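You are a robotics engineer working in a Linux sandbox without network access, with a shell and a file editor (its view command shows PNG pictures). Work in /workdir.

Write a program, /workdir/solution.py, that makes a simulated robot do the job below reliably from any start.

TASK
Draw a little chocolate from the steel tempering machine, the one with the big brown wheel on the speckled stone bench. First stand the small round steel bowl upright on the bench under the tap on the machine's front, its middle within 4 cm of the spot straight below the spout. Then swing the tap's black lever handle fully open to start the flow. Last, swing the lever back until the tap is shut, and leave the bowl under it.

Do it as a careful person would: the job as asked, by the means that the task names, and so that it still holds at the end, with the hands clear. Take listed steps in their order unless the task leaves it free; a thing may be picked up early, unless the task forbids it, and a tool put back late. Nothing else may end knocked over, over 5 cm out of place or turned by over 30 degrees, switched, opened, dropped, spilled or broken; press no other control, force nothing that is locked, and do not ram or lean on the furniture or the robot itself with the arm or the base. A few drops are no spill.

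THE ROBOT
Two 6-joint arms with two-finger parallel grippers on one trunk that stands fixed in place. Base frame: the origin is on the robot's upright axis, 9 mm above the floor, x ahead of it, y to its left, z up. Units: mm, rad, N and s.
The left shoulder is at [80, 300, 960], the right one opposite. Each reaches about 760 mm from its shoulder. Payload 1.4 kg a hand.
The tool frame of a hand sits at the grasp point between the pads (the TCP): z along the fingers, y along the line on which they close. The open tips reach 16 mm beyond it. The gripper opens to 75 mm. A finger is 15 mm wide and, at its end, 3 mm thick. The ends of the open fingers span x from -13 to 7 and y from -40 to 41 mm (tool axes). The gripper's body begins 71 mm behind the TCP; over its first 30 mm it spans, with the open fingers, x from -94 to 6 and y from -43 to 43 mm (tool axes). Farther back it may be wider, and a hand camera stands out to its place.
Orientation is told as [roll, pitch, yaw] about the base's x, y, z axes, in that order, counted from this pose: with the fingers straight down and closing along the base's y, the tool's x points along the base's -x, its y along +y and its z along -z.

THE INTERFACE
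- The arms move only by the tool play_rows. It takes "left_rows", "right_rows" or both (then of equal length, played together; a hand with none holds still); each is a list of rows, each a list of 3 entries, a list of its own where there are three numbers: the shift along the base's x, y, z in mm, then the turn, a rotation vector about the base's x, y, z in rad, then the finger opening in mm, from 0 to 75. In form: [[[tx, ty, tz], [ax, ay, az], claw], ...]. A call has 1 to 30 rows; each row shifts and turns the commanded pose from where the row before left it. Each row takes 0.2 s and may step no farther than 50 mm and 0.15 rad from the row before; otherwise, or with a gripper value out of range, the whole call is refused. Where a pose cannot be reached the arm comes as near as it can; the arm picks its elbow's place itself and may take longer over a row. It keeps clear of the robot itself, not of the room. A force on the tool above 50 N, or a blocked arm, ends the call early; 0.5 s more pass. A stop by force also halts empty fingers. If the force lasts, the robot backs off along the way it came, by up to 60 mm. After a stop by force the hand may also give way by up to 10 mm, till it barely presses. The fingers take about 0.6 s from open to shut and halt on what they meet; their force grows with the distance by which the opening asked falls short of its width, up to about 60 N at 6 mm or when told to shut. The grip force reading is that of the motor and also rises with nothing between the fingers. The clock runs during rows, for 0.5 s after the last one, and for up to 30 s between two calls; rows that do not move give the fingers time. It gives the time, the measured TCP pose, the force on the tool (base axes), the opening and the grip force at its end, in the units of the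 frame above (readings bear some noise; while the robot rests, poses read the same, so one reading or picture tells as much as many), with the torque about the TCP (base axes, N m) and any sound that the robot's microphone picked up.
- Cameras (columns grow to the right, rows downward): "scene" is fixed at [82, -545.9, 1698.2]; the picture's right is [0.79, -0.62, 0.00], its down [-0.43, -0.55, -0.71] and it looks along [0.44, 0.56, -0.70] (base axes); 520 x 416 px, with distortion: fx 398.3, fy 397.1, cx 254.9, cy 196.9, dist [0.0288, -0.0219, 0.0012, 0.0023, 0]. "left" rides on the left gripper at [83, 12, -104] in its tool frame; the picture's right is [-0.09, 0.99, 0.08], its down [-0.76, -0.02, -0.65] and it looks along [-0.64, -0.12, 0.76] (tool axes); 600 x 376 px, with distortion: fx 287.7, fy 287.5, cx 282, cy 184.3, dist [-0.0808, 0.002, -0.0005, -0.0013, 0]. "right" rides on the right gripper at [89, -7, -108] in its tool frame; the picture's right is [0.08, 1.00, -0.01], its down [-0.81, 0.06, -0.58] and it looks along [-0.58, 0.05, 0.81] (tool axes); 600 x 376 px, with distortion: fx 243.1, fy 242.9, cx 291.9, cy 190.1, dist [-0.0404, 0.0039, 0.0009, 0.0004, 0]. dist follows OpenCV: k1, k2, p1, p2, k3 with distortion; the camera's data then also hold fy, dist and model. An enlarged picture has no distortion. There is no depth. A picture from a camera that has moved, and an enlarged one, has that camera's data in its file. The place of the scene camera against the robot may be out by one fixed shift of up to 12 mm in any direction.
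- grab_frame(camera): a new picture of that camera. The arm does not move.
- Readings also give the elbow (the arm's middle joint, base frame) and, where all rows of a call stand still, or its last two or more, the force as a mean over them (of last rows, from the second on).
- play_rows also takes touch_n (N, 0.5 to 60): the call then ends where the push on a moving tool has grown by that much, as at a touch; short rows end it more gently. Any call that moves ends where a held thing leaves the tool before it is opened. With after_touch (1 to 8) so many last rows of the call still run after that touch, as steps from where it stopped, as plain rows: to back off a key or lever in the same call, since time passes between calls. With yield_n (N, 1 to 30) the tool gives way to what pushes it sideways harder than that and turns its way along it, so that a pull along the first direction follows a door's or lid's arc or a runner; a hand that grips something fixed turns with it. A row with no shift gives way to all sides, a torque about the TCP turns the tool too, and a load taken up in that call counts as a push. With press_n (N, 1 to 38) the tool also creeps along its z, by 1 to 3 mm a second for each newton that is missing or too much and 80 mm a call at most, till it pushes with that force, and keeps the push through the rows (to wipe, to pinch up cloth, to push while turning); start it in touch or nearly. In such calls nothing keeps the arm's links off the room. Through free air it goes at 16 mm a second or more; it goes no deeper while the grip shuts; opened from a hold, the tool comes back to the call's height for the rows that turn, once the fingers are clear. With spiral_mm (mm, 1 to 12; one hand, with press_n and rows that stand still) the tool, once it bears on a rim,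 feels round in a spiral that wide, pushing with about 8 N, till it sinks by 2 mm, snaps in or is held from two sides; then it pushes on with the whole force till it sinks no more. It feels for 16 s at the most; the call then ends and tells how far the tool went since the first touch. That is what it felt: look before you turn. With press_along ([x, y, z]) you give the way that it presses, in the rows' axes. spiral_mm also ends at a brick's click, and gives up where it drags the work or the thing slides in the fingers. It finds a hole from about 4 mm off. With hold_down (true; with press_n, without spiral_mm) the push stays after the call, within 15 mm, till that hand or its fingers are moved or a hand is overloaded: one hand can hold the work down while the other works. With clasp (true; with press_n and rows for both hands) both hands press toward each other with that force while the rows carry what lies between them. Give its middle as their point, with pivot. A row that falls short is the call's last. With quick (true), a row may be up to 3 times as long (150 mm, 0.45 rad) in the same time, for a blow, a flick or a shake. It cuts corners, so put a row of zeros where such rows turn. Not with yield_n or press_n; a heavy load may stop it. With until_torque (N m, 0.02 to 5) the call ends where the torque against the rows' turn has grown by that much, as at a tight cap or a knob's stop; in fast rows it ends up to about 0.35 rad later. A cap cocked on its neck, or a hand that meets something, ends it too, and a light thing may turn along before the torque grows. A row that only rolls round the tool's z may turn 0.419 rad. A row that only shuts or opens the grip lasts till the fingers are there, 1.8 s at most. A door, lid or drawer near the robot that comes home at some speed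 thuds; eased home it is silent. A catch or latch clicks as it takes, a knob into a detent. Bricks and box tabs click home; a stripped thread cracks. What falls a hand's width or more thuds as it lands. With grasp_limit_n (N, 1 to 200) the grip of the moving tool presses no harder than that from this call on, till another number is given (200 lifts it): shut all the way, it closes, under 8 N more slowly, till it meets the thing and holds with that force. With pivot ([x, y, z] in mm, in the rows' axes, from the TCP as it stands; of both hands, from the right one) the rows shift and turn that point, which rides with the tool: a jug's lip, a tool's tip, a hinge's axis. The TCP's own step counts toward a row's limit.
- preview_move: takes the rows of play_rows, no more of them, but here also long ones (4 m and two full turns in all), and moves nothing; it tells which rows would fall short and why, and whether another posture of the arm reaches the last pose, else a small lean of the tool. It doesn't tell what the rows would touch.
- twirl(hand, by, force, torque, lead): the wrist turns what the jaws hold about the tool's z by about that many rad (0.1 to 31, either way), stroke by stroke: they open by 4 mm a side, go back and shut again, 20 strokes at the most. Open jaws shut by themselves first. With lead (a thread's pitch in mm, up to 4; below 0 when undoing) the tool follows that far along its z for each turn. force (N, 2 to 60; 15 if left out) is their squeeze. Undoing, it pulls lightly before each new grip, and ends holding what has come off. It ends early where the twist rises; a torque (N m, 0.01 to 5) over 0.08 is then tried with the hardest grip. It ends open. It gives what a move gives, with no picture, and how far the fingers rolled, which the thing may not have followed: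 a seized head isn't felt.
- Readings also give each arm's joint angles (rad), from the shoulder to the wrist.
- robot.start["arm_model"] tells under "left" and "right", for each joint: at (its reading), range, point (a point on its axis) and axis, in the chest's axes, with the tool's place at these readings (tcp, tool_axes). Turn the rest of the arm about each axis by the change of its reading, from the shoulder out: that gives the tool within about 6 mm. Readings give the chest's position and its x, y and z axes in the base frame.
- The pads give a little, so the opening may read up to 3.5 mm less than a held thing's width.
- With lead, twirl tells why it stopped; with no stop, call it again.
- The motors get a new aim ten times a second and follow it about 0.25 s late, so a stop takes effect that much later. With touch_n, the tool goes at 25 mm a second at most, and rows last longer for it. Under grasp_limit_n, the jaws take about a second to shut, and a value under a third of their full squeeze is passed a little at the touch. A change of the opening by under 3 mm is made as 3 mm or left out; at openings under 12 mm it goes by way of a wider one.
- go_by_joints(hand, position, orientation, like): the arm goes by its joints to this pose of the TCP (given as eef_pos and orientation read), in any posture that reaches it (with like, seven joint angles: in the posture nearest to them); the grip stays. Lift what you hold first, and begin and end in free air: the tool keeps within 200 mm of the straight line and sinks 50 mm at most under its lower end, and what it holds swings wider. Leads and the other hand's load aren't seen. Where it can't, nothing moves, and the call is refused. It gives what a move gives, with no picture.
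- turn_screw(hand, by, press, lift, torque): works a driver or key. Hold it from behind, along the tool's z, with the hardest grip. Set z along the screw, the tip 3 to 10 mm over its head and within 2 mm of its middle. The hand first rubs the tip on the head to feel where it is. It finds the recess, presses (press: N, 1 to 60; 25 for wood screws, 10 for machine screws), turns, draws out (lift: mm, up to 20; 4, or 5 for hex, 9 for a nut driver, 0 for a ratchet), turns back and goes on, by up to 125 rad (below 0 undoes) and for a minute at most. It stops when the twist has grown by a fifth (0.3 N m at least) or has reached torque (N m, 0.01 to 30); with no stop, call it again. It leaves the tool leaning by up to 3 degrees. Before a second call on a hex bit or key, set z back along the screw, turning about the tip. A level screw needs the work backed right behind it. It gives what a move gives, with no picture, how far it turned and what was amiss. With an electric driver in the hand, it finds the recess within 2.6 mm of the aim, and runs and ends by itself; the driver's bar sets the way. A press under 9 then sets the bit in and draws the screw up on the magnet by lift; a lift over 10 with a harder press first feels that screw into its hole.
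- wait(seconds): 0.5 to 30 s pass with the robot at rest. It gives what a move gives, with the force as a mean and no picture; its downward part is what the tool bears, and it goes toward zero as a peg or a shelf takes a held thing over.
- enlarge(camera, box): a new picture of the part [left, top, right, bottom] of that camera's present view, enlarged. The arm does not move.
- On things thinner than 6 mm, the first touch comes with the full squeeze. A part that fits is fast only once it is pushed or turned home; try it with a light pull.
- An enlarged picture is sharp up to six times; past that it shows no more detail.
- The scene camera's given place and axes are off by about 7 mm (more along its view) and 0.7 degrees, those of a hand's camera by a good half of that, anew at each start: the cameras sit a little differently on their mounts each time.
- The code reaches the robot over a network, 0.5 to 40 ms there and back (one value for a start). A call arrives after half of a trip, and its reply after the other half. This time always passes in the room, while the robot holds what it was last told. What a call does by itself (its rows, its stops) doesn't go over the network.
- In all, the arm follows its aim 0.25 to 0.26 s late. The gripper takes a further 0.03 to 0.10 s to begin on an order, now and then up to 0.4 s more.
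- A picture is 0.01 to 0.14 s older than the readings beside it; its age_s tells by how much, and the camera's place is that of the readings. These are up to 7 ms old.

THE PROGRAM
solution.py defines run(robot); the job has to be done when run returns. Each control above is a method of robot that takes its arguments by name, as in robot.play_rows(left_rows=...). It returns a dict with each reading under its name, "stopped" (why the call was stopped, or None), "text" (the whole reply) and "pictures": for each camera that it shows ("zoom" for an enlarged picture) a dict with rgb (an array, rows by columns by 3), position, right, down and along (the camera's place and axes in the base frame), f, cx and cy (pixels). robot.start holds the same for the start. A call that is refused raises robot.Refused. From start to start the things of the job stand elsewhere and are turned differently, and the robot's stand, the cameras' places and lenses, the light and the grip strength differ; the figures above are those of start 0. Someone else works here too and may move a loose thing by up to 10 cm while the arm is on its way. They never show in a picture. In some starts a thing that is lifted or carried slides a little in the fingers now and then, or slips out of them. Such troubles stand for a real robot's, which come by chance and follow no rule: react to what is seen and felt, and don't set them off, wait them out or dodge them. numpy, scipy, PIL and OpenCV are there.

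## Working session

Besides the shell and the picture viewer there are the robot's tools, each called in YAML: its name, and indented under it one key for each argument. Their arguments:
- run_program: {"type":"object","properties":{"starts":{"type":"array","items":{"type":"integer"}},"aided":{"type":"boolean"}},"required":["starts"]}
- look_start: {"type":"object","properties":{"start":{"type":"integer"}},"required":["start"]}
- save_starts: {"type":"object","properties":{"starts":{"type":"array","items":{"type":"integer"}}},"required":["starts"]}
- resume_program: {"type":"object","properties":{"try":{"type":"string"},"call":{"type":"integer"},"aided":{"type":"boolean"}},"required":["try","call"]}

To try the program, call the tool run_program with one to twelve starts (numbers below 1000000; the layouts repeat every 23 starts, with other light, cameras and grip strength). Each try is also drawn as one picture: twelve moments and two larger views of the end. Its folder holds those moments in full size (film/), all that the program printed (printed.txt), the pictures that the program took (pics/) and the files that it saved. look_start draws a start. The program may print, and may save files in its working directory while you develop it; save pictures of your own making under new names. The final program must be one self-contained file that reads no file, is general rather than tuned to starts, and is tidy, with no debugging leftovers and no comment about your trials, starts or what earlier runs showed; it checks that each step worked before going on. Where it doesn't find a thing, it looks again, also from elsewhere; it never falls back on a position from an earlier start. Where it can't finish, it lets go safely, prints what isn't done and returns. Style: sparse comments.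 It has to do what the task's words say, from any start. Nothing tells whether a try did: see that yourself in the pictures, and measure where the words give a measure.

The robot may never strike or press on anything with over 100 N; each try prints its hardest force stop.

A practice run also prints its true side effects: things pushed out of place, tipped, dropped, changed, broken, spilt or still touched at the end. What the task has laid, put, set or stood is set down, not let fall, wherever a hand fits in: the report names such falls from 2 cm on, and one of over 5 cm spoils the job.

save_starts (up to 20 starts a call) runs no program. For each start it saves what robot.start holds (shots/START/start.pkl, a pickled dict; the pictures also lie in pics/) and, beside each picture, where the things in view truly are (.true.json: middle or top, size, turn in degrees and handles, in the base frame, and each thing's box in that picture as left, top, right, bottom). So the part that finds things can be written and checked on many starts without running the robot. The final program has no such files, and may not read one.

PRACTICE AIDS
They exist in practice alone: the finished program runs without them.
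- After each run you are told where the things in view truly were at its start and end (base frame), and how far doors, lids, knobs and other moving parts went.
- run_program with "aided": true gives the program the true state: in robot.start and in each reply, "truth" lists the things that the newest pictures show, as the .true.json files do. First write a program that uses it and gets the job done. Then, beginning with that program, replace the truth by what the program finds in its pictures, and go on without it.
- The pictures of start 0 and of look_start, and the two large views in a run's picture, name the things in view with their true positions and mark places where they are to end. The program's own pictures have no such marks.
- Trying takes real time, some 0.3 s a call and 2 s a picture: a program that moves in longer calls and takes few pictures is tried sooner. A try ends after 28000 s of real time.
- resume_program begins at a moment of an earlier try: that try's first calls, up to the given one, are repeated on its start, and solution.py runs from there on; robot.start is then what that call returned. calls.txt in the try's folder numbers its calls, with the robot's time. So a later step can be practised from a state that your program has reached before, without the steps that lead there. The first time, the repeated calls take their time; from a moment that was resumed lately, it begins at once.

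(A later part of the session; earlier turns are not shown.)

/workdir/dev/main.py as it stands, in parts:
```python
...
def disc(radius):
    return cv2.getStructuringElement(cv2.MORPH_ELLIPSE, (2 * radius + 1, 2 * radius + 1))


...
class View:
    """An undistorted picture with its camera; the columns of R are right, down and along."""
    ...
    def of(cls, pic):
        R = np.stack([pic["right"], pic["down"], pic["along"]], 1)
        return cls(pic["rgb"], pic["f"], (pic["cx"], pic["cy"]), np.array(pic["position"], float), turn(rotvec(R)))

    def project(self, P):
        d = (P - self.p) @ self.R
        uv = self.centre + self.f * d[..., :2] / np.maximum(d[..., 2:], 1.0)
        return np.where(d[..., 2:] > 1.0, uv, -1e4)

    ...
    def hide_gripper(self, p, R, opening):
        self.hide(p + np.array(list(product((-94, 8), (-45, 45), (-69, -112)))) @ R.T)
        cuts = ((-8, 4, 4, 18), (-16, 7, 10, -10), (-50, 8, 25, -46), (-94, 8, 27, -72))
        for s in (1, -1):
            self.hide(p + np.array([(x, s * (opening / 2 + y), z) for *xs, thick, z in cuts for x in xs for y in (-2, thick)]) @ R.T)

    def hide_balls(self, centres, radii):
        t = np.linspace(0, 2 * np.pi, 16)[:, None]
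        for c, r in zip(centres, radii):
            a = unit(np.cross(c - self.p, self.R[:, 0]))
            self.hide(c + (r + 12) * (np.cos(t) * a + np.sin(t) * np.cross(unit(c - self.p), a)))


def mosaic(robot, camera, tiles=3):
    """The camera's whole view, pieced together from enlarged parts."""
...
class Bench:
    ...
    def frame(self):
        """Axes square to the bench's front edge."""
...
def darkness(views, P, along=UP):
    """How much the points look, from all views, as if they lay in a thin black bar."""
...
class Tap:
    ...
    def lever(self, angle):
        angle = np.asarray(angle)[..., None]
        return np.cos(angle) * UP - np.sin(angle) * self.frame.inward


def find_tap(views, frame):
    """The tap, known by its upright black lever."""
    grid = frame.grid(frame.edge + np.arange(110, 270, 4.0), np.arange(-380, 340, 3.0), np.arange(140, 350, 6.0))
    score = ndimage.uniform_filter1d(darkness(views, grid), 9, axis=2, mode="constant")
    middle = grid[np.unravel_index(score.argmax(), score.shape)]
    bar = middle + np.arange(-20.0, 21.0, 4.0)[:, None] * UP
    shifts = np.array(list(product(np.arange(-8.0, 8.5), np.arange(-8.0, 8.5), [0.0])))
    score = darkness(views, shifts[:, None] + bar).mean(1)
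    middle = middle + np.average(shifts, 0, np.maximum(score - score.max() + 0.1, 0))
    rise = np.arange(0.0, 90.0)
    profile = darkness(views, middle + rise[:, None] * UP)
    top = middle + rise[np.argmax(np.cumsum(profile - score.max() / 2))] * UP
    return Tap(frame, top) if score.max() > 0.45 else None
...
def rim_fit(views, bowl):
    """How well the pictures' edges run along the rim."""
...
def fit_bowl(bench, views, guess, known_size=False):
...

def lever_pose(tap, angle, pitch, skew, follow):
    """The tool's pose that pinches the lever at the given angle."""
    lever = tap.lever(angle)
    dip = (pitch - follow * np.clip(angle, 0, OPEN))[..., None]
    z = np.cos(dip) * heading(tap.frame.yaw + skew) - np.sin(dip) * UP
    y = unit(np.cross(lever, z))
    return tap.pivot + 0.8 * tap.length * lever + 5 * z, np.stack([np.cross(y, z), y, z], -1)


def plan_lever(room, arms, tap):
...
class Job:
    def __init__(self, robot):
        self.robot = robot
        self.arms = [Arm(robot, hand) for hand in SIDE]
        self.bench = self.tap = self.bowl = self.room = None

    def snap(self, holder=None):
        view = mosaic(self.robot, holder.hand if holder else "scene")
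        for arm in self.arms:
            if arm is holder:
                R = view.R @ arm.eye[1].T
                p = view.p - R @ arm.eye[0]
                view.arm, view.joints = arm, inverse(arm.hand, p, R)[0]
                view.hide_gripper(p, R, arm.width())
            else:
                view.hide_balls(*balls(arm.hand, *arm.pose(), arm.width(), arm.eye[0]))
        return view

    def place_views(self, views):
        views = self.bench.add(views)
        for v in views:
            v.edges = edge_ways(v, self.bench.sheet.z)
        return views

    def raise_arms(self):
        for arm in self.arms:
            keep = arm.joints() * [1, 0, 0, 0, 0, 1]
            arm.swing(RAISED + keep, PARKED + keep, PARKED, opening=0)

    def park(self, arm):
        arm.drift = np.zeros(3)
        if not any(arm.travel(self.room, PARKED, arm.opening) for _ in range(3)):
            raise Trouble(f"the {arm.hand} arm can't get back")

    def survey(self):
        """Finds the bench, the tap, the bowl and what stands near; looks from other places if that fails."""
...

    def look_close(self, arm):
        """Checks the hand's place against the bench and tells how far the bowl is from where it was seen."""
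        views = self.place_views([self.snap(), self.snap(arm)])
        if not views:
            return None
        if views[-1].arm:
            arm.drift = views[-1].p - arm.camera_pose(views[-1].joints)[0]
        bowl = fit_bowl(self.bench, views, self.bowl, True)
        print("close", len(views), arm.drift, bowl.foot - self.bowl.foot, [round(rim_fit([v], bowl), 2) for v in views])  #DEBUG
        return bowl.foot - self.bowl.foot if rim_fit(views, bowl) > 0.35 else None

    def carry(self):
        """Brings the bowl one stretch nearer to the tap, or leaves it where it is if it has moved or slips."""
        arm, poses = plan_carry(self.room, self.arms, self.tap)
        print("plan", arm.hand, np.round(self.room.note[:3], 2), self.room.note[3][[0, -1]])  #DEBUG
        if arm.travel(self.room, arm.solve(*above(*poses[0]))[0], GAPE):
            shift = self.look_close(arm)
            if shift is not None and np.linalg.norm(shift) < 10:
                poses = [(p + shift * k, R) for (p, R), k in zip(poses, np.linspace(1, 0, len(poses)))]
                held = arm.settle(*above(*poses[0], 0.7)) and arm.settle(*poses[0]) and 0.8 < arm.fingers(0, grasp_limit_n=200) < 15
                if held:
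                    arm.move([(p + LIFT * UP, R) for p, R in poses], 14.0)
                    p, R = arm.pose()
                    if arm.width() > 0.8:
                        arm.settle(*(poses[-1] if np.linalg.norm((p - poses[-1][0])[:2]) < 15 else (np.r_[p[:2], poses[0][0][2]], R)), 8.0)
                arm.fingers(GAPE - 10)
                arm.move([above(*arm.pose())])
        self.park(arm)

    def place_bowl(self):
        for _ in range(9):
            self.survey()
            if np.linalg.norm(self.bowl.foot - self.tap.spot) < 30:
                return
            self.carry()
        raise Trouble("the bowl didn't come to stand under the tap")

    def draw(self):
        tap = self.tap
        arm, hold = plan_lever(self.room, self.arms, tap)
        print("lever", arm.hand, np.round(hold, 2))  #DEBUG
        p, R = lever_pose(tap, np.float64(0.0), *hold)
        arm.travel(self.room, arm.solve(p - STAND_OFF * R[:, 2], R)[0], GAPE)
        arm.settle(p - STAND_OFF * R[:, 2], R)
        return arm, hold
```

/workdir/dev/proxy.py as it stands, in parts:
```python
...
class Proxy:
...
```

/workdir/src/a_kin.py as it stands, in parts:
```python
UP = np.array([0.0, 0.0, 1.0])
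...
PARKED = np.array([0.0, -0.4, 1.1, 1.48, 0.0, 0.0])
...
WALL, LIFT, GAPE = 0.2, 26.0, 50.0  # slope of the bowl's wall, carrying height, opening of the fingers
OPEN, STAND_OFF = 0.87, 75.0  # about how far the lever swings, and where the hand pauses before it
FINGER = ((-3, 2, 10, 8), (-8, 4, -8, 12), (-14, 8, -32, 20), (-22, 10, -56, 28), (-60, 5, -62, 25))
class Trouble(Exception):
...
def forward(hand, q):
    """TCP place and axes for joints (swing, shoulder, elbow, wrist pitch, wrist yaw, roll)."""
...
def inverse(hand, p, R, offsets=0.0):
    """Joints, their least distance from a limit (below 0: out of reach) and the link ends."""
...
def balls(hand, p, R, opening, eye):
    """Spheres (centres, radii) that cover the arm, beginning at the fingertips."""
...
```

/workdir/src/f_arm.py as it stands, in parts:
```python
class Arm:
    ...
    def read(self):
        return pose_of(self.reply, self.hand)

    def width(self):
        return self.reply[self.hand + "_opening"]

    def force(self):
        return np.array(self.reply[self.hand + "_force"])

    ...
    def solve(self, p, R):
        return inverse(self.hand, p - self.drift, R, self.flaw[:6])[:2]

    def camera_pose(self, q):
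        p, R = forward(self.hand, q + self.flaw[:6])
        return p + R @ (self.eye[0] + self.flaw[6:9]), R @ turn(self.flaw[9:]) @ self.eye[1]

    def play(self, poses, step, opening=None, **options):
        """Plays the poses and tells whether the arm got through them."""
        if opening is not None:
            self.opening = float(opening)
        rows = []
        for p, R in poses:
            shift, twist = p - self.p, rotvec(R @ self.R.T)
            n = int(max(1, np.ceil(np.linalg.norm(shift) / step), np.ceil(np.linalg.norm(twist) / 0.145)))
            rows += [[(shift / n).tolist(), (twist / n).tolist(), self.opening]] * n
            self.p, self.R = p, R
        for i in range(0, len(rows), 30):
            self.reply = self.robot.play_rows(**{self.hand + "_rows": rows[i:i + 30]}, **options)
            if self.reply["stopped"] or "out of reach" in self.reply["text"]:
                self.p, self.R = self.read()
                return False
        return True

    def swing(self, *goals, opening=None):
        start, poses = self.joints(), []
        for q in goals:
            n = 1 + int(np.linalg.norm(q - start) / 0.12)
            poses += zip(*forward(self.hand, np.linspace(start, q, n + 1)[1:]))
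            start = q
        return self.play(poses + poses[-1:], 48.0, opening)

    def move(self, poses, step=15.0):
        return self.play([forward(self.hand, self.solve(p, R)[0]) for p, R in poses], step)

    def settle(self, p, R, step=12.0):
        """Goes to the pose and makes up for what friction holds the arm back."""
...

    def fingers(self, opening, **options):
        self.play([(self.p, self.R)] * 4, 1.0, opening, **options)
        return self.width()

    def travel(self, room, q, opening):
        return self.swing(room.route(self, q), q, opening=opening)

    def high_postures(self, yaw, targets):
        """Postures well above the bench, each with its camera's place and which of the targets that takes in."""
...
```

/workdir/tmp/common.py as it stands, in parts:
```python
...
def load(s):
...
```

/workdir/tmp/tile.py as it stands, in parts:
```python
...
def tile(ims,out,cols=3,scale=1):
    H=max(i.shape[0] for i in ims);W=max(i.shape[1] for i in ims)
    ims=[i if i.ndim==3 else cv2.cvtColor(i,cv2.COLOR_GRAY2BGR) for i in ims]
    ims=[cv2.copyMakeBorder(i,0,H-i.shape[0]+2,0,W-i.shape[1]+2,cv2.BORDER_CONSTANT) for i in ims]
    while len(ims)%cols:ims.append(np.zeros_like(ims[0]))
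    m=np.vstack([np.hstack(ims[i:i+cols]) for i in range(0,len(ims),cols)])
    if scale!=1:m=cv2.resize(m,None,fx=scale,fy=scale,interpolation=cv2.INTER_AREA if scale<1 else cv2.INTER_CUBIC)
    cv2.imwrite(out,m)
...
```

```bash
cd /workdir && grep -v 'swing<survey\|raise_arms' runs/012_start21/log.txt | cut -c1-230; for s in 23 3 1; do echo; sed -n '/^lever/,$p' runs/012_start$s/log.txt | cut -c1-260; done; grep -A2 '^plan\|^close' runs/012_start23/log.txt | cut -c1-200
```

```text
plan right [1332.8    0.9    1. ] [[ 618.1  -59.7  924.4    2.6]
 [ 677.  -172.4  924.4    2.6]]
76 t68.6 right swing<travel<carry 15 [ 541.3  -65.8 1053.2] lag [-0.7 -2.5  7.5] F [ 0.9 -0.1  2.6] 49.7 0.0 
close 2 [ 0.3 -0.7  2.5] [-1.2  0.8  0. ] [np.float64(0.6), np.float64(0.6)]
95 t73.0 right move<settle<carry 3 [ 546.6  -49.2 1028. ] lag [-0.6 -0.8  7.9] F [ 0.8 -0.4  1.5] 49.7 0.1 
96 t73.7 right move<settle<carry 1 [ 547.   -49.1 1020.3] lag [-0.6 -1.4  8. ] F [ 0.7 -0.3  1.9] 49.7 0.1 
97 t75.2 right move<settle<carry 5 [564.3 -22.9 972.1] lag [-3.8 -1.7  0.5] F [-6.1 -3.3 -1.8] 49.7 0.1 
98 t76.0 right move<settle<carry 1 [569.7 -20.3 973.8] lag [-2.3 -0.8  2.7] F [-7.2 -2.7 -1.1] 49.7 0.1 
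99 t76.7 right move<settle<carry 1 [570.1 -20.7 974.4] lag [-0.4 -0.2  5.5] F [1.6 0.7 1.8] 49.7 0.0 
100 t78.4 right fingers<carry<place_bowl 4 [569.2 -21.5 972.3] lag [-1.3 -1.   3.4] F [ 0.3 -0.6  1.1] 5.7 58.7 
101 t82.6 right move<carry<place_bowl 18 [ 626.4 -132.7  994.7] lag [-4.9  1.5 -2.7] F [ 1.2  1.7 -0.7] 5.7 58.9 
102 t84.0 right move<settle<carry 4 [ 628.8 -133.7  972. ] lag [-2.3  0.5  0.6] F [8.4 1.8 3.6] 5.7 59.5 
103 t85.5 right fingers<carry<place_bowl 4 [ 630.  -133.8  969.5] lag [-1.1  0.4 -1.9] F [4.  0.5 1.6] 39.8 0.0 
104 t87.5 right move<carry<place_bowl 6 [ 602.  -171.5 1028.5] lag [  1.7   1.3 -10.6] F [-6.4 -0.2 -5.2] 39.8 0.0 
105 t91.3 right swing<travel<<genexpr> 16 [ 260.9 -299.4 1256.7] lag [-0.   0.6  1. ] F [ 0.   1.1 -2.4] 39.8 0.0 
placed [-10.1   1.3   0. ]
lever right [0.  0.  0.2]
178 t153.1 right swing<travel<draw 18 [ 621.8 -164.6 1189.3] lag [-4.3 -0.2  6. ] F [-1.1 -0.4  1.3] 50.2 0.1 
179 t153.8 right move<settle<draw 1 [ 621.8 -164.6 1189.3] lag [-4.3 -0.2  6. ] F [-0.4 -1.   1.3] 50.2 0.0 
180 t154.6 right move<settle<draw 1 [ 626.2 -163.7 1182.6] lag [-4.2  0.4  5.3] F [-1.8 -1.5  1. ] 50.2 0.0 
190 t157.0 right move<settle<run 6 [ 696.5 -165.2 1189.4] lag [-4.8  0.7  5.5] F [-11.   -2.9  -5.7] 50.2 0.0 
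191 t157.7 right move<settle<run 1 [ 702.1 -165.9 1181.9] lag [-3.9  0.8  3.4] F [-7.3 -1.7 -3.7] 50.2 0.2 
201 t159.9 right fingers<run<<module> 4 [ 702.  -168.8 1181.8] lag [-4.  -2.1  3.3] F [-4.1 -1.3  0.8] 15.6 58.8 
    grip angle -0.9 r 50.9 true -0.0
203 t160.9 right move<run<<module> 2 [ 691.8 -167.5 1183.9] lag [ 6.7 -1.8  2.1] F [16.3  3.6  4.2] 15.6 59.7 
    0.3 angle 9.4 r 53.2 true 8.8
205 t161.8 right move<run<<module> 2 [ 676.8 -167.2 1179.2] lag [ 6.5 -1.6  4. ] F [13.2  3.3  4.2] 15.6 59.0 
    0.6 angle 26.0 r 52.8 true 24.3
207 t162.8 right move<run<<module> 2 [ 664.3 -167.1 1172.2] lag [ 5.1 -1.6  6.3] F [13.8  1.5  3.8] 15.6 58.4 
    0.87 angle 41.2 r 53.4 true 38.5
209 t163.6 right move<run<<module> 1 [ 657.7 -167.1 1166.5] lag [ 4.6 -1.7  7.9] F [15.2  2.1  1. ] 15.6 58.5 
    1.05 angle 50.4 r 54.2 true 46.7
211 t164.3 right move<run<<module> 1 [ 654.6 -166.9 1164.6] lag [ 8.4 -1.7 14.1] F [31.2  6.2  6.9] 15.6 59.4 
    1.25 angle 53.9 r 55.3 true 50.0
213 t165.2 right move<run<<module> 1 [ 655.9 -166.8 1164. ] lag [16.5 -1.7 21.7] F [ 1.  -1.2 -0.1] 15.8 59.2 stopped in row 1 (right hand): the force on the tool passed its limit at 55 N (the readings are from after the stop); th
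    1.45 angle 53.6 r 53.7 true 50.0
215 t166.0 right move<run<<module> 1 [ 658.6 -167.1 1165.7] lag [-0.6 -1.6 -0.2] F [-3.8 -4.2 -0.1] 15.6 59.2  stops so far: 1, the hardest at 55 N
    0.87 angle 50.4 r 53.2 true 46.5
217 t167.1 right move<run<<module> 3 [ 671.6 -168.2 1173.5] lag [-8.3 -2.5 -6.6] F [-14.4  -5.3   0.1] 15.6 59.2  stops so far: 1, the hardest at 55 N
    0.4 angle 34.4 r 51.6 true 31.4
219 t168.1 right move<run<<module> 2 [ 691.5 -170.6 1180.1] lag [-9.8 -4.7 -3.8] F [-18.5  -4.   -1.8] 15.6 58.7  stops so far: 1, the hardest at 55 N
    0 angle 11.3 r 50.5 true 11.1
221 t168.9 right move<run<<module> 1 [ 701.6 -170.7 1181.1] lag [-10.3  -4.6  -1.9] F [-15.8  -4.    0. ] 15.6 58.7  stops so far: 1, the hardest at 55 N
    -0.2 angle -0.1 r 50.5 true 1.5
223 t169.7 right move<run<<module> 1 [ 703.9 -170.8 1180.5] lag [-15.7  -4.5  -0.4] F [-25.5  -5.2  -1.2] 15.6 59.1  stops so far: 1, the hardest at 55 N
    -0.35 angle -2.7 r 50.0 true -0.0
225 t170.6 right move<run<<module> 2 [ 702.  -169.7 1181.6] lag [-1.9  1.1  1.1] F [6.5 2.  3.8] 15.6 59.2  stops so far: 1, the hardest at 55 N
226 t173.0 right fingers<run<<module> 4 [ 702.1 -169.4 1181.4] lag [-1.8  1.4  0.9] F [0.  0.1 0.1] 49.5 0.1  stops so far: 1, the hardest at 55 N
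    open angle -0.5 r 50.9 true 0.0
229 t174.8 right move<run<<module> 6 [ 626.8 -164.1 1179.3] lag [ 0.7  0.3 -4. ] F [7.5 2.6 2.7] 49.5 0.2  stops so far: 1, the hardest at 55 N
230 t179.0 right swing<travel<<genexpr> 18 [ 259.7 -301.2 1256.5] lag [-1.2 -1.2  0.8] F [ 0.6  2.3 -1.5] 49.5 0.0  stops so far: 1, the hardest at 55 N

lever right [0.  0.  0.2]
373 t297.2 right swing<travel<draw 19 [ 618.5 -102.6 1192.7] lag [-3.5 -3.8  6.6] F [-0.4 -1.1  2. ] 50.0 0.0 
374 t297.9 right move<settle<draw 1 [ 618.5 -102.6 1192.7] lag [-3.5 -3.8  6.6] F [-0.1 -1.   2. ] 50.0 0.0 
375 t298.6 right move<settle<draw 1 [ 623.2  -99.5 1184.1] lag [-2.2 -4.4  4.6] F [1.  0.2 1.5] 50.0 0.0 
385 t301.1 right move<settle<run 7 [ 693.  -104.1 1191.8] lag [-4.8 -2.   4. ] F [-10.5  -3.2  -5.2] 50.0 0.0 
386 t301.8 right move<settle<run 1 [ 698.1 -101.5 1187. ] lag [-4.4 -1.4  3.3] F [-8.3 -3.7 -5.2] 50.0 0.1 
396 t304.1 right fingers<run<<module> 4 [ 698.5 -105.9 1187.9] lag [-4.  -5.8  4.2] F [0.  1.  3.2] 15.7 60.4 
    grip angle -1.0 r 54.6 true None
400 t305.1 right move<run<<module> 2 [ 686.  -104.3 1189.3] lag [ 5.1 -2.6  4. ] F [14.7  6.8  3.6] 15.8 59.6 
    0.3 angle 10.9 r 56.8 true None
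404 t306.1 right move<run<<module> 2 [ 671.9 -103.5 1185.2] lag [ 6.2 -2.3  6.9] F [12.1  5.6  2.4] 15.8 59.6 
    0.6 angle 25.2 r 56.9 true None
408 t307.0 right move<run<<module> 2 [ 659.7 -102.7 1178.6] lag [ 5.3 -1.8  9.8] F [17.3  6.6  1.7] 15.9 60.2 
    0.87 angle 38.9 r 57.3 true None
412 t307.7 right move<run<<module> 1 [ 654.5 -102.1 1173.2] lag [ 6.4 -1.5 12. ] F [14.8  3.5  2.7] 15.9 60.0 
    1.05 angle 46.4 r 56.8 true None
416 t308.7 right move<run<<module> 1 [ 652.2 -101.8 1170.7] lag [11.2 -1.5 17.9] F [ 2.6  0.9 -0.8] 15.8 59.7 stopped in row 1 (right hand): the force on the tool passed its limit at 50 N (the readings are from after the stop); the commanded pose is now the me
    1.25 angle 49.8 r 56.7 true None
420 t310.1 right move<run<<module> 3 [ 652.1 -101.5 1170.8] lag [18.1 -1.5 26.4] F [ 1.8  0.4 -0.3] 15.9 59.6 stopped in row 3 (right hand): the force on the tool passed its limit at 51 N (the readings are from after the stop); the commanded pose is now the me
    1.45 angle 49.8 r 56.7 true None
424 t310.8 right move<run<<module> 1 [ 655.4 -102.  1172.8] lag [ 1.  -1.1  4. ] F [-0.6 -3.8  0.7] 15.7 60.3  stops so far: 2, the hardest at 51 N
    0.87 angle 46.0 r 56.1 true None
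428 t312.0 right move<run<<module> 3 [ 668.1 -103.6 1179.9] lag [-7.5 -2.1 -3.5] F [-13.8  -7.   -0.4] 15.7 59.8  stops so far: 2, the hardest at 51 N
    0.4 angle 31.4 r 55.0 true None
432 t312.9 right move<run<<module> 2 [ 687.7 -107.2 1186. ] lag [-10.1  -5.1  -1.8] F [-16.1  -6.8  -0.7] 15.8 60.3  stops so far: 2, the hardest at 51 N
    0 angle 10.6 r 54.0 true None
436 t313.7 right move<run<<module> 1 [ 696.5 -107.9 1186.9] lag [-12.3  -5.4  -0.1] F [-15.5  -5.4   0.2] 15.8 59.9  stops so far: 2, the hardest at 51 N
    -0.2 angle 1.4 r 53.7 true None
440 t314.4 right move<run<<module> 1 [ 700.3 -107.9 1186.6] lag [-16.6  -5.1   1.6] F [-18.   -6.3  -0.5] 15.7 60.3  stops so far: 2, the hardest at 51 N
    -0.35 angle -2.4 r 53.3 true None
444 t315.4 right move<run<<module> 2 [ 698.3 -106.8 1187.2] lag [-2.   1.1  0.6] F [-8.2 -5.3 -0.1] 15.7 60.6  stops so far: 2, the hardest at 51 N
445 t317.7 right fingers<run<<module> 4 [ 698.5 -106.9 1187.6] lag [-1.8  1.   1. ] F [-1.8 -0.8 -0.2] 49.7 0.1  stops so far: 2, the hardest at 51 N
    open angle -0.4 r 54.3 true None
449 t319.6 right move<run<<module> 6 [ 623.9 -100.5 1180.9] lag [ 1.9 -1.7 -5.2] F [9.3 4.7 4.3] 49.7 0.0  stops so far: 2, the hardest at 51 N
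450 t323.9 right swing<travel<<genexpr> 19 [ 259.1 -302.2 1254.9] lag [-1.8 -2.2 -0.8] F [ 0.4  2.1 -0.5] 49.7 0.0  stops so far: 2, the hardest at 51 N

lever left [0.3 0.  0.5]
177 t154.4 left swing<travel<draw 12 [ 349.8  533.3 1196.9] lag [-0.9 -2.6  3.4] F [ 0.2 -0.6  2.1] 49.8 0.0 
178 t155.2 left move<settle<draw 1 [ 349.8  533.3 1196.9] lag [-0.9 -2.6  3.4] F [-0.1 -0.4  2.4] 49.8 0.1 
179 t155.9 left move<settle<draw 1 [ 350.2  536.7 1192.5] lag [-1.5 -1.8  2.6] F [ 0.4 -0.7  2.1] 49.8 0.0 
189 t158.4 left move<settle<run 6 [ 394.2  586.6 1165.8] lag [-3.  -3.1 -3.9] F [-3.8 -3.8 -5.5] 49.8 0.0 
190 t159.1 left move<settle<run 1 [ 397.8  591.7 1172.1] lag [-2.3 -1.1 -1.6] F [-1.9 -2.7 -3.3] 49.8 0.0 
191 t159.8 left move<settle<run 1 [ 398.3  591.2 1172.2] lag [-1.2  0.3  0.9] F [0.6 0.5 2.4] 49.8 0.1 
201 t162.5 left fingers<run<<module> 4 [ 399.8  589.9 1172. ] lag [ 0.3 -1.   0.7] F [1.1 0.7 1.3] 14.4 54.8 
    grip angle -1.7 r 57.0 true 0.1
203 t163.4 left move<run<<module> 2 [ 397.   583.3 1171.7] lag [8.6 4.5 4.5] F [8.4 6.6 3.4] 14.4 54.5 
    0.3 angle 7.7 r 57.4 true 10.3
205 t164.3 left move<run<<module> 2 [ 388.8  572.8 1166.9] lag [8.2 3.9 6.6] F [6.6 6.2 0.2] 14.4 55.0 
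    0.6 angle 24.1 r 56.8 true 27.4
207 t165.3 left move<run<<module> 2 [ 382.7  564.9 1158.7] lag [7.6 3.3 7.8] F [11.5  9.   3.7] 14.4 54.8 
    0.87 angle 39.0 r 55.6 true 43.0
209 t166.1 left move<run<<module> 1 [ 379.6  561.2 1153.7] lag [ 8.7  4.5 10.2] F [12.7 11.2  1.5] 14.4 55.4 
    1.05 angle 46.3 r 55.1 true 49.7
211 t166.8 left move<run<<module> 1 [ 379.6  560.8 1153.7] lag [13.4  9.5 18.4] F [23.4 20.7  7. ] 14.4 54.7 
    1.25 angle 46.8 r 55.5 true 50.0
213 t167.7 left move<run<<module> 1 [ 381.1  562.  1154.3] lag [19.6 16.2 27.2] F [ 1.3  1.6 -0.6] 14.4 55.2 stopped in row 1 (left hand): the force on the tool passed its limit at 58 N (the readings are from after the stop); the commanded pose is now the meas
    1.45 angle 45.4 r 54.9 true 50.0
215 t168.5 left move<run<<module> 1 [ 379.   561.4 1153.7] lag [ 3.9 -0.2  2.8] F [2.1 2.  0.4] 14.4 54.2  stops so far: 1, the hardest at 58 N
    0.87 angle 46.2 r 55.0 true 49.8
217 t169.4 left move<run<<module> 2 [ 381.1  567.9 1162.5] lag [-4.5 -7.4 -2.9] F [-5.7 -4.5 -0.5] 14.4 55.0  stops so far: 1, the hardest at 58 N
    0.4 angle 32.0 r 55.7 true 34.4
219 t170.3 left move<run<<module> 2 [ 384.9  574.4 1168.3] lag [-12.3 -15.3  -1.4] F [-8.2 -7.9  0.7] 14.4 54.7  stops so far: 1, the hardest at 58 N
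    0 angle 19.9 r 56.0 true 21.5
221 t171.0 left move<run<<module> 1 [ 391.3  581.8 1171.2] lag [-13.  -16.1   2.8] F [-8.5 -9.3 -0.2] 14.4 55.0  stops so far: 1, the hardest at 58 N
    -0.2 angle 9.6 r 56.6 true 11.8
223 t171.8 left move<run<<module> 1 [ 398.3  589.9 1172.1] lag [-11.1 -14.    6.1] F [-7.3 -8.2  0.2] 14.4 54.1  stops so far: 1, the hardest at 58 N
    -0.35 angle -1.1 r 57.0 true 1.7
225 t172.7 left move<run<<module> 2 [ 398.2  588.2 1172.1] lag [-0.1 -1.7  0. ] F [-2.1 -0.8 -3.4] 14.4 54.7  stops so far: 1, the hardest at 58 N
226 t174.2 left fingers<run<<module> 4 [ 397.5  588.  1171.6] lag [-0.8 -1.9 -0.5] F [ 0.9  0.1 -0.7] 50.5 0.0  stops so far: 1, the hardest at 58 N
    open angle 0.8 r 56.4 true 1.6
229 t175.9 left move<run<<module> 6 [ 351.1  536.2 1196.3] lag [0.4 0.3 2.8] F [-0.2  2.4 -0.1] 50.5 0.1  stops so far: 1, the hardest at 58 N
230 t178.9 left swing<travel<<genexpr> 12 [ 261.2  297.2 1256.1] lag [ 0.3 -2.8  0.4] F [-0.3  2.1 -2.2] 50.5 0.2  stops so far: 1, the hardest at 58 N

lever left [-0.1 -0.3  0.2]
177 t152.6 left swing<travel<draw 18 [ 611.7  101.1 1246.5] lag [-2.7  2.2  8.1] F [-1.6  1.3  1.1] 49.7 0.0 
178 t153.3 left move<settle<draw 1 [ 611.7  101.1 1246.5] lag [-2.7  2.2  8.1] F [0.5 1.1 3.1] 49.7 0.0 
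179 t154.1 left move<settle<draw 1 [ 615.5   98.4 1237.8] lag [-1.6  1.7  7.4] F [1.2 0.2 2.3] 49.7 0.0 
189 t156.7 left move<settle<run 7 [ 683.8   85.8 1255.2] lag [-3.7 -0.6  5.7] F [-9.3  3.4 -5.9] 49.7 0.1 
190 t157.4 left move<settle<run 1 [ 687.2   86.8 1252.3] lag [-4.  -0.2  8.5] F [-5.6  2.3 -2.1] 49.7 0.1 
191 t158.2 left move<settle<run 1 [ 688.5   86.3 1248.1] lag [-3.  -0.2  7.1] F [-0.3 -0.6  2.1] 49.7 0.1 
201 t160.9 left fingers<run<<module> 4 [ 689.    87.8 1247.5] lag [-2.5  1.3  6.5] F [-3.2  0.5 -0.6] 16.3 54.9 
    grip angle -1.7 r 55.4 true -0.0
203 t161.9 left move<run<<module> 2 [ 677.8   85.  1248.2] lag [7.  0.9 0.9] F [14.8 -4.4  5.2] 16.4 54.9 
    0.3 angle 10.1 r 56.4 true 9.6
205 t162.8 left move<run<<module> 2 [ 662.6   83.7 1243.4] lag [7.1 1.7 3.1] F [13.9 -2.   4.3] 16.5 55.6 
    0.6 angle 26.6 r 56.3 true 25.1
207 t163.8 left move<run<<module> 2 [ 650.6   82.9 1236.5] lag [6.4 2.4 6.2] F [17.7 -5.6  4.2] 16.5 54.9 
    0.87 angle 40.9 r 56.9 true 38.8
209 t164.6 left move<run<<module> 1 [ 643.9   82.1 1229.9] lag [6.3 2.5 7.4] F [13.  -3.4  4.5] 16.5 54.9 
    1.05 angle 50.4 r 57.1 true 47.1
211 t165.3 left move<run<<module> 1 [ 640.7   82.5 1228.3] lag [10.5  3.8 14.6] F [ 34.4 -11.4  11.2] 16.4 54.8 
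    1.25 angle 53.6 r 58.5 true 50.0
213 t166.2 left move<run<<module> 1 [ 642.8   81.9 1227.4] lag [19.9  4.2 22.4] F [0.9 1.6 0.3] 16.4 54.8 stopped in row 1 (left hand): the force on the tool passed its limit at 64 N (the readings are from after the stop); the commanded pose is now the measure
    1.45 angle 53.2 r 56.3 true 50.0
215 t167.0 left move<run<<module> 1 [ 642.9   82.2 1228.2] lag [-1.3  1.7 -2.1] F [-3.1  3.5 -0.5] 16.5 55.1  stops so far: 1, the hardest at 64 N
    0.87 angle 52.2 r 56.9 true 48.7
217 t168.1 left move<run<<module> 3 [ 657.2   86.1 1238.6] lag [-8.3  2.7 -6.9] F [-6.7  0.6  0.1] 16.5 54.9  stops so far: 1, the hardest at 64 N
    0.4 angle 33.1 r 55.2 true 31.6
219 t169.2 left move<run<<module> 2 [ 678.1   87.7 1246.1] lag [-9.4  1.3 -3.4] F [-18.5   4.5  -1.1] 16.5 55.0  stops so far: 1, the hardest at 64 N
    0 angle 9.5 r 55.0 true 10.3
221 t169.9 left move<run<<module> 1 [ 687.9   88.2 1247.2] lag [-10.9   0.3  -1.1] F [-12.    2.1   0.6] 16.4 55.0  stops so far: 1, the hardest at 64 N
    -0.2 angle -0.7 r 55.3 true 1.2
223 t170.7 left move<run<<module> 1 [ 689.8   88.5 1247.1] lag [-17.2  -0.5   1.1] F [-8.  -0.6  1.4] 16.4 55.4  stops so far: 1, the hardest at 64 N
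    -0.35 angle -2.8 r 55.4 true -0.0
225 t171.7 left move<run<<module> 2 [ 687.8   87.3 1247.6] lag [-2.  -1.2  0.5] F [ 7.5 -2.   5.2] 16.4 55.0  stops so far: 1, the hardest at 64 N
226 t173.6 left fingers<run<<module> 4 [ 688.1   87.3 1246. ] lag [-1.7 -1.2 -1.1] F [ 4.2 -1.3  2. ] 50.4 0.0  stops so far: 1, the hardest at 64 N
    open angle -0.9 r 54.3 true 0.1
228 t175.4 left move<run<<module> 6 [ 614.8   98.3 1233.4] lag [ 0.4 -0.6 -5. ] F [ 0.2  0.9 -1.1] 50.4 0.0  stops so far: 1, the hardest at 64 N
229 t179.6 left swing<travel<<genexpr> 18 [ 260.6  298.4 1258.3] lag [-0.3 -1.6  2.6] F [ 0.  -0.8  0.1] 50.4 0.0  stops so far: 1, the hardest at 64 N
plan left [2412.     0.8   -1. ] [[615.8 180.2 922.2   3.8]
 [604.7  21.3 922.2   3.8]]
76 t70.6 left swing<travel<carry 13 [ 533.4  183.1 1045.3] lag [-1.6  1.2  2.4] F [-1.1  1.3  0.3] 49.6 0.1 
close 2 [1.5 0.8 0.2] [-4.4 11.1  0. ] [np.float64(0.05), np.float64(0.27)]
95 t77.3 left swing<travel<<genexpr> 13 [ 262.   298.7 1257.1] lag [ 1.1 -1.3  1.4] F [-0.2 -0.1  2.4] 49.6 0.0 
105 t82.2 left swing<survey<place_bowl 18 [ 233.7   71.3 1345.1] lag [-2.1  0.2  0.7] F [ 1.   1.9 -2.9] 0.0 45.6 
--
plan left [2320.8    0.8   -1. ] [[613.7  95.2 922.2   3.7]
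 [607.5   7.  922.2   3.7]]
168 t136.3 left swing<travel<carry 13 [ 530.9  114.2 1046.1] lag [-0.9  5.6  3.8] F [-2.   0.6  0. ] 49.7 0.0 
close 2 [1.3 0.4 0.4] [-0.5 -0.9  0. ] [np.float64(0.58), np.float64(0.57)]
187 t140.4 left move<settle<carry 3 [ 538.5   99.9 1027.1] lag [0.2 2.1 8.2] F [0.  0.3 2.1] 49.7 0.0 
188 t141.1 left move<settle<carry 1 [ 538.4   98.2 1017.1] lag [0.3 2.5 6.5] F [ 2.1 -0.4  2. ] 49.7 0.0 
--
plan right [1381.     0.9    1. ] [[ 613.3   12.2  922.2    2.3]
 [ 676.9 -110.1  922.2    2.3]]
269 t214.4 right swing<travel<carry 15 [ 529.4   32.6 1048.9] lag [-0.6 -4.4  3. ] F [-4.4 -4.  -2.9] 50.0 0.1 
close 2 [2.7 0.8 0.6] [-1.  -0.5  0. ] [np.float64(0.6), np.float64(0.63)]
288 t219.0 right move<settle<carry 3 [ 537.4   39.2 1032.3] lag [-0.2 -4.6  8.6] F [-3.4 -2.9  0.7] 50.0 0.2 
289 t219.7 right move<settle<carry 1 [ 537.5   45.4 1023.6] lag [-0.3 -3.   8.5] F [3.5 2.  2.4] 50.0 0.0 
```

View /workdir/runs/012_start23/film.png

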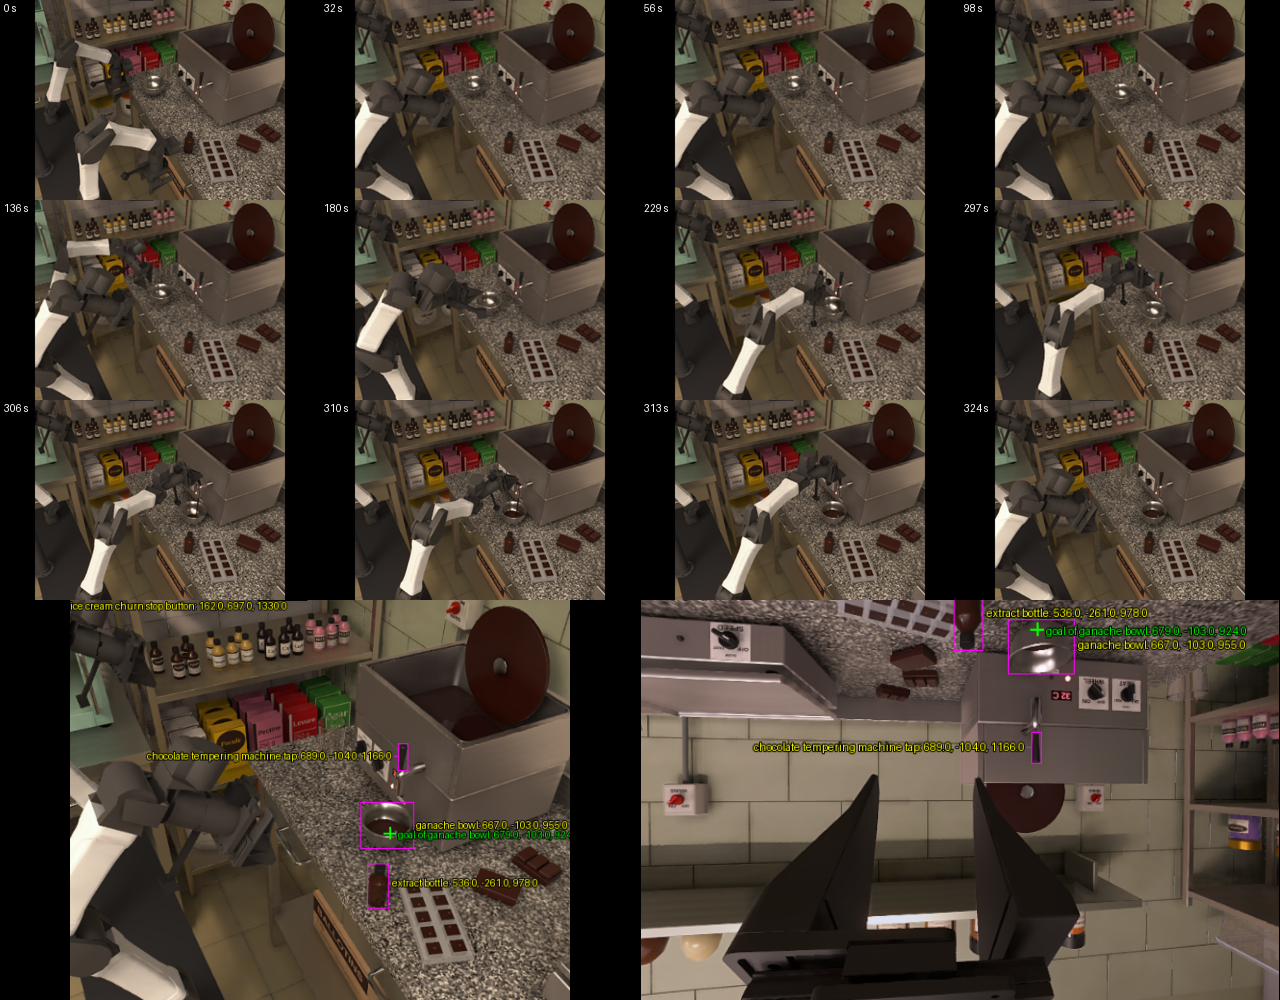

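```bash
cd /workdir && cat > tmp/w10.py <<'E'
from reg2 import *
ims=[]
for f in sorted(glob.glob('/workdir/runs/012*/lever.pkl')):
    tap,V=pickle.load(open(f,'rb'))
    for v in V:
        im=v.rgb[...,::-1].copy()
        for P in (tap.top,tap.pivot,tap.pivot+0.8*tap.length*UP): cv2.drawMarker(im,tuple(v.project(P).astype(int)),(0,255,0),0,30,3)
        im[v.clear!=cv2.erode(v.clear,disc(2))]=(0,0,255)
        c=v.project(tap.top).astype(int); ims.append(im[:900,max(0,c[0]-400):c[0]+400][::-1,::-1])
tile(ims,'/workdir/tmp/a.png',4,0.45)
E
cd tmp; python w10.py
```

```text
(no output)
```

View /workdir/tmp/a.png

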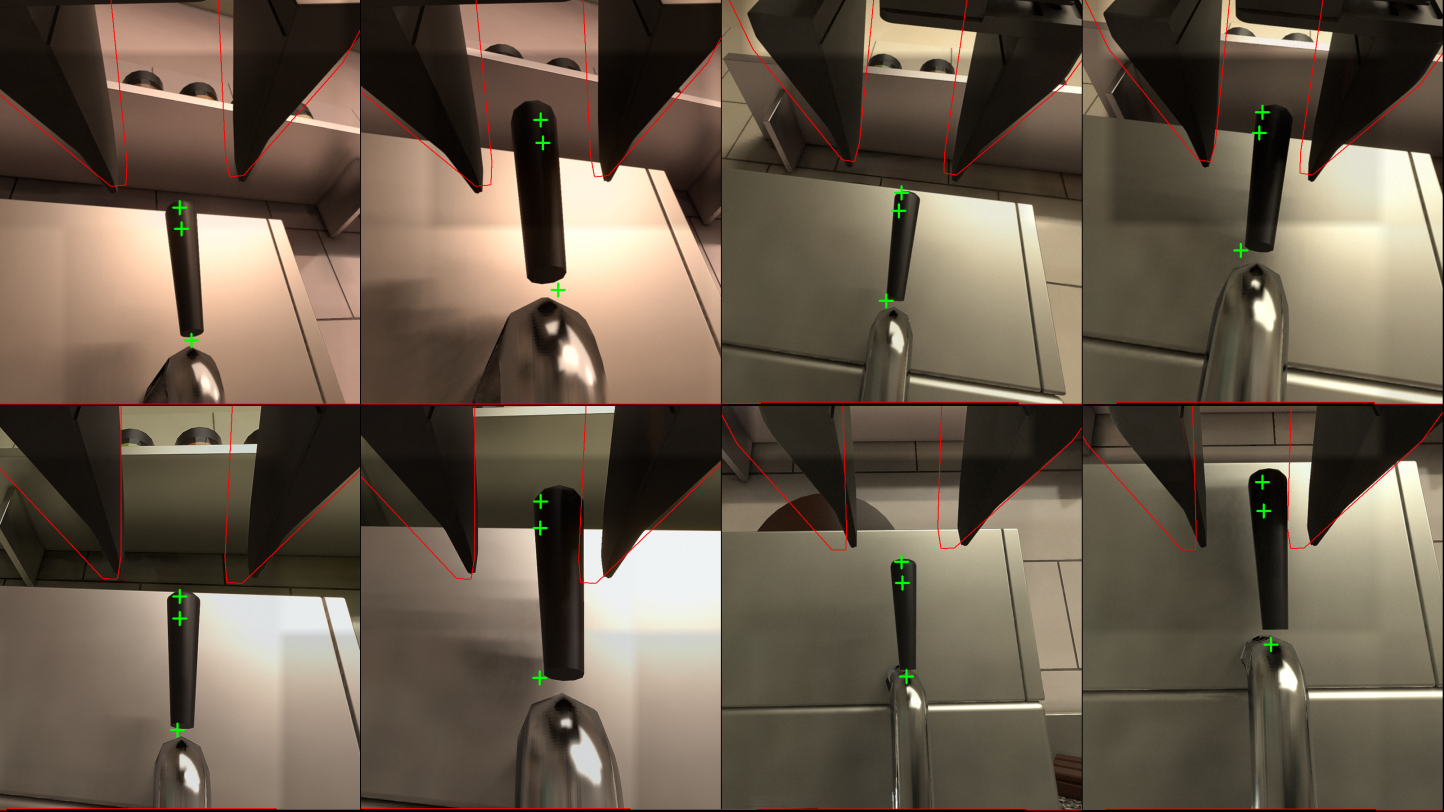

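```bash
cd /workdir && python - <<'E'
s=open('src/g_job.py').read()
old=s[s.index("    def snap"):s.index("    def place_views")]
new='''    def snap(self, holder=None):
        return self.without_robot(mosaic(self.robot, holder.hand if holder else "scene"), holder)

    def glance(self, view):
        """A quick new picture of the tap from a camera that hasn't moved since the view was placed."""
        camera = view.arm.hand if view.arm else "scene"
        lens = View.of(self.robot.start["pictures"][camera])
        lens.p, lens.R = view.p, view.R
        uv = lens.project(self.tap.spot + np.array(list(product((-90, 90), (-90, 90), (0, self.tap.height + 40)))))
        size = np.array(lens.rgb.shape[1::-1])
        box = np.r_[np.clip(uv.min(0) - 15, 0, size - 100), np.clip(uv.max(0) + 15, 100, size)]
        part = View.of(self.robot.enlarge(camera=camera, box=box.tolist())["pictures"]["zoom"])
        part.p, part.R = view.p, view.R
        return self.without_robot(part, view.arm)

    def without_robot(self, view, holder):
        for arm in self.arms:
            if arm is holder:
                R = view.R @ arm.eye[1].T
                p = view.p - R @ arm.eye[0]
                view.arm, view.joints = arm, inverse(arm.hand, p, R)[0]
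                view.hide_gripper(p, R, arm.width())
            else:
                view.hide_balls(*balls(arm.hand, *arm.pose(), arm.width(), arm.eye[0]))
        return view

'''
s=s.replace(old,new)
old=s[s.index("    def look_close"):s.index("    def carry")]
new='''    def bowl_shift(self, views):
        """The small error of the bowl's place; None if it is gone from there, unless it has proved to be merely hidden."""
        bowl = fit_bowl(self.bench, views, self.bowl, True)
        shift = bowl.foot - self.bowl.foot
        print("close", len(views), shift, [round(float(rim_fit([v], bowl)), 2) for v in views])  #DEBUG
        if any(rim_fit([v], bowl) > 0.42 for v in views):
            return shift if np.linalg.norm(shift) < 8 else None
        hidden = np.linalg.norm(self.missed - self.bowl.foot) < 5
        self.missed = self.bowl.foot
        return np.zeros(3) if hidden else None

'''
s=s.replace(old,new).replace("self.room = None\n","self.room = None\n        self.missed = np.zeros(3)\n        self.placed = self.opened = False\n        self.shut = True\n")
s=s.replace('''            shift = self.look_close(arm)
            if shift is not None and np.linalg.norm(shift) < 10:
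''','''            views = self.place_views([self.snap(), self.snap(arm)])
            if views and views[-1].arm:
                arm.drift = views[-1].p - arm.camera_pose(views[-1].joints)[0]
            shift = self.bowl_shift(views)
            if shift is not None:
''')
s=s[:s.index("    def place_bowl")]+'''    def place_bowl(self):
        for _ in range(9):
            self.survey()
            self.placed = np.linalg.norm(self.bowl.foot - self.tap.spot) < 30
            print("bowl", self.tap.frame.axes @ (self.bowl.foot - self.tap.spot), self.bowl.radius, self.bowl.height)  #DEBUG
            if self.placed:
                return
            self.carry()
        raise Trouble("the bowl didn't come to stand under the tap")

    def swing_lever(self, arm, hold, end):
        """Swings the held lever to one end, and tells whether it was felt to stop there."""
        tap, way = self.tap, 1 if end else -1
        angles = np.linspace(tap.angle_of(*arm.pose()), end, 5)[1:]
        poses = list(zip(*lever_pose(tap, angles, *hold)))
        (p, R), onward = poses[-1], way * tap.lever(end + np.pi / 2)
        for beyond in range(10, 60, 5):
            before = arm.pose()[0]
            free = arm.move(poses + [(p + beyond * onward, R)], 16.0)
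            there = way * (tap.angle_of(*arm.pose()) - end) > -0.2
            print("   lever", beyond, round(float(np.degrees(tap.angle_of(*arm.pose()))), 1), round(float(arm.force() @ onward)))  #DEBUG
            if not free or -arm.force() @ onward > 42 or there and (arm.pose()[0] - before) @ onward < 1.5:
                arm.p, arm.R = arm.p, arm.R
                return there and arm.width() > 8
            poses = []
        return False

    def draw(self):
        """Opens the tap fully and shuts it, unless the bowl has been moved meanwhile."""
        tap = self.tap
        arm, hold = plan_lever(self.room, self.arms, tap)
        print("lever", arm.hand, np.round(hold, 2))  #DEBUG
        other = next(a for a in self.arms if a is not arm)
        ready = arm.solve(*before(*lever_pose(tap, 0.0, *hold)))[0]
        other.swing(other.watch_posture(tap, arm, ready))
        if arm.travel(self.room, ready, GAPE):
            views = self.place_views([self.snap(), self.snap(other)])
            if self.bowl_shift(views) is not None:
                self.work_lever(arm, hold, views)
        self.park(arm)
        other.swing(PARKED)

    def work_lever(self, arm, hold, views):
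        tap, angle = self.tap, 0.0
        upright, dry = tap.state([self.glance(v) for v in views])
        for attempt in range(5):
            home, pouring = False, []
            pose = lever_pose(tap, angle, *hold)
            if arm.settle(*before(*pose)) and arm.settle(*pose) and 8 < arm.fingers(0) < 28:
                if self.shut:
                    self.shut = False
                    self.opened = self.swing_lever(arm, hold, OPEN)
                    pouring = [self.glance(v) for v in views]
                home = arm.width() > 8 and self.swing_lever(arm, hold, 0.0)
                arm.ease()
            arm.fingers(GAPE)
            arm.move([before(*arm.pose())], 25.0)
            angle, stream = np.subtract(tap.state([self.glance(v) for v in views]), (upright, dry))
            print("tap", self.opened, home, np.round([upright, dry, *tap.state(pouring), angle, stream], 2).tolist())  #DEBUG
            self.shut = (home or self.shut) and angle < 0.12 and stream < 0.25
            if self.shut:
                return
            angle = np.clip(angle, 0, OPEN)
        raise Trouble("the lever didn't go back")

    def do(self):
        self.raise_arms()
        for _ in range(5):
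            self.place_bowl()
            if self.opened:
                return
            self.draw()
        raise Trouble("the lever didn't swing fully open")
'''
s=s.replace("                arm.p, arm.R = arm.p, arm.R\n","").replace("before = arm.pose()[0]","last = arm.pose()[0]").replace("- before) @","- last) @").replace(", grasp_limit_n=200","")
open('src/g_job.py','w').write(s)

s=open('src/e_room.py').read()
s=s.replace("def lever_pose",'''def before(p, R):
    return p - STAND_OFF * R[..., 2], R


def lever_pose''').replace("dip = (pitch - follow * np.clip(angle, 0, OPEN))[..., None]","dip = np.asarray(pitch - follow * np.clip(angle, 0, OPEN))[..., None]").replace("lever + 5 * z","lever + BITE * z")
open('src/e_room.py','w').write(s)
s=open('src/a_kin.py').read()
s=s.replace("OPEN, STAND_OFF = 0.87, 75.0  # about how far the lever swings, and where the hand pauses before it","OPEN, STAND_OFF, BITE = 0.87, 75.0, 5.0  # the lever's swing; how far before it the hand pauses, and beyond it grips")
open('src/a_kin.py','w').write(s)
s=open('src/d_find.py').read()
s=s.replace('''np.sin(angle) * self.frame.inward
''','''np.sin(angle) * self.frame.inward

    def angle_of(self, p, R):
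        deep, _, high = self.frame.axes @ (p - BITE * R[:, 2] - self.pivot)
        return np.arctan2(-deep, high)

    def state(self, views):
        """The lever's angle as the views show it, and how plainly a stream runs below the spout."""
        angles = np.arange(-0.2, OPEN + 0.2, 0.02)
        ways = self.lever(angles)[:, None]
        reach = np.linspace(0.3, 1.3, 21)
        bar = darkness(views, self.pivot + self.length * reach[:, None] * ways, ways) @ np.sign(1.02 - reach)
        stream = darkness(views, self.spot + self.height * np.linspace(0.32, 0.48, 12)[:, None] * UP)
        return np.average(angles, weights=np.maximum(bar - bar.max() + 1, 0)), stream.mean()
''')
open('src/d_find.py','w').write(s)
s=open('src/f_arm.py').read()
s=s.replace('''    def fingers(self, opening, **options):
        self.play([(self.p, self.R)] * 4, 1.0, opening, **options)
''','''    def ease(self):
        """Takes most of the push off what the hand bears on."""
        p, R = self.read()
        self.play([(p + 0.4 * (self.p - p), R)], 20.0)

    def fingers(self, opening):
        self.play([(self.p, self.R)] * 3, 1.0, opening)
''').replace("opening=None, **options):","opening=None):").replace("rows[i:i + 30]}, **options)","rows[i:i + 30]})")
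s+='''
    def watch_posture(self, tap, worker, ready):
        """A high posture, clear of the other arm, that shows the tap and the bowl from the side."""
        targets = tap.spot + np.array(list(product((-70, 50), (-60, 60), (30, tap.height)))) @ tap.frame.axes
        centres, radii = balls(worker.hand, *forward(worker.hand, np.linspace(PARKED, ready, 6)), GAPE, worker.eye[0])

        def worth(option):
            q, eye, seen = option
            mine, sizes = balls(self.hand, *forward(self.hand, q), 0, self.eye[0])
            gap = np.min(np.linalg.norm(centres[:, :, None] - mine, axis=-1) - radii[:, None] - sizes)
            sight = tap.pivot - eye
            return seen.mean() + 400 * abs(sight @ tap.frame.left) / (sight @ sight) - max(150 - gap, 0) / 40

        return max(self.high_postures(tap.frame.yaw, targets), key=worth)[0]
'''
open('src/f_arm.py','w').write(s)
E
python dev/build.py; cat > solution.py <<'E'
import sys; sys.path[:0]=['/workdir/dev','/workdir/tmp']
import main, pickle
from main import *
from proxy import Proxy
from tile import tile
def run(robot):
    robot=Proxy(robot); main.print=robot.log
    job=Job(robot); G=[]; g=job.glance
    def glance(v):
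        r=g(v); im=r.rgb[...,::-1].copy(); im[r.clear!=cv2.erode(r.clear,disc(1))]=(0,0,255); t=job.tap
        for P in (t.top,t.pivot,t.spot+.4*t.height*UP,t.pivot+t.length*t.lever(OPEN)): cv2.circle(im,tuple(r.project(P).astype(int)),2,(0,255,0),-1)
        G.append(im); return r
    job.glance=glance
    try: job.do()
    except Trouble as e: print(e)
    if G: tile(G[::2]+G[1::2],'glances.png',len(G)//2,0.5)
E
```

```text
(no output)
```

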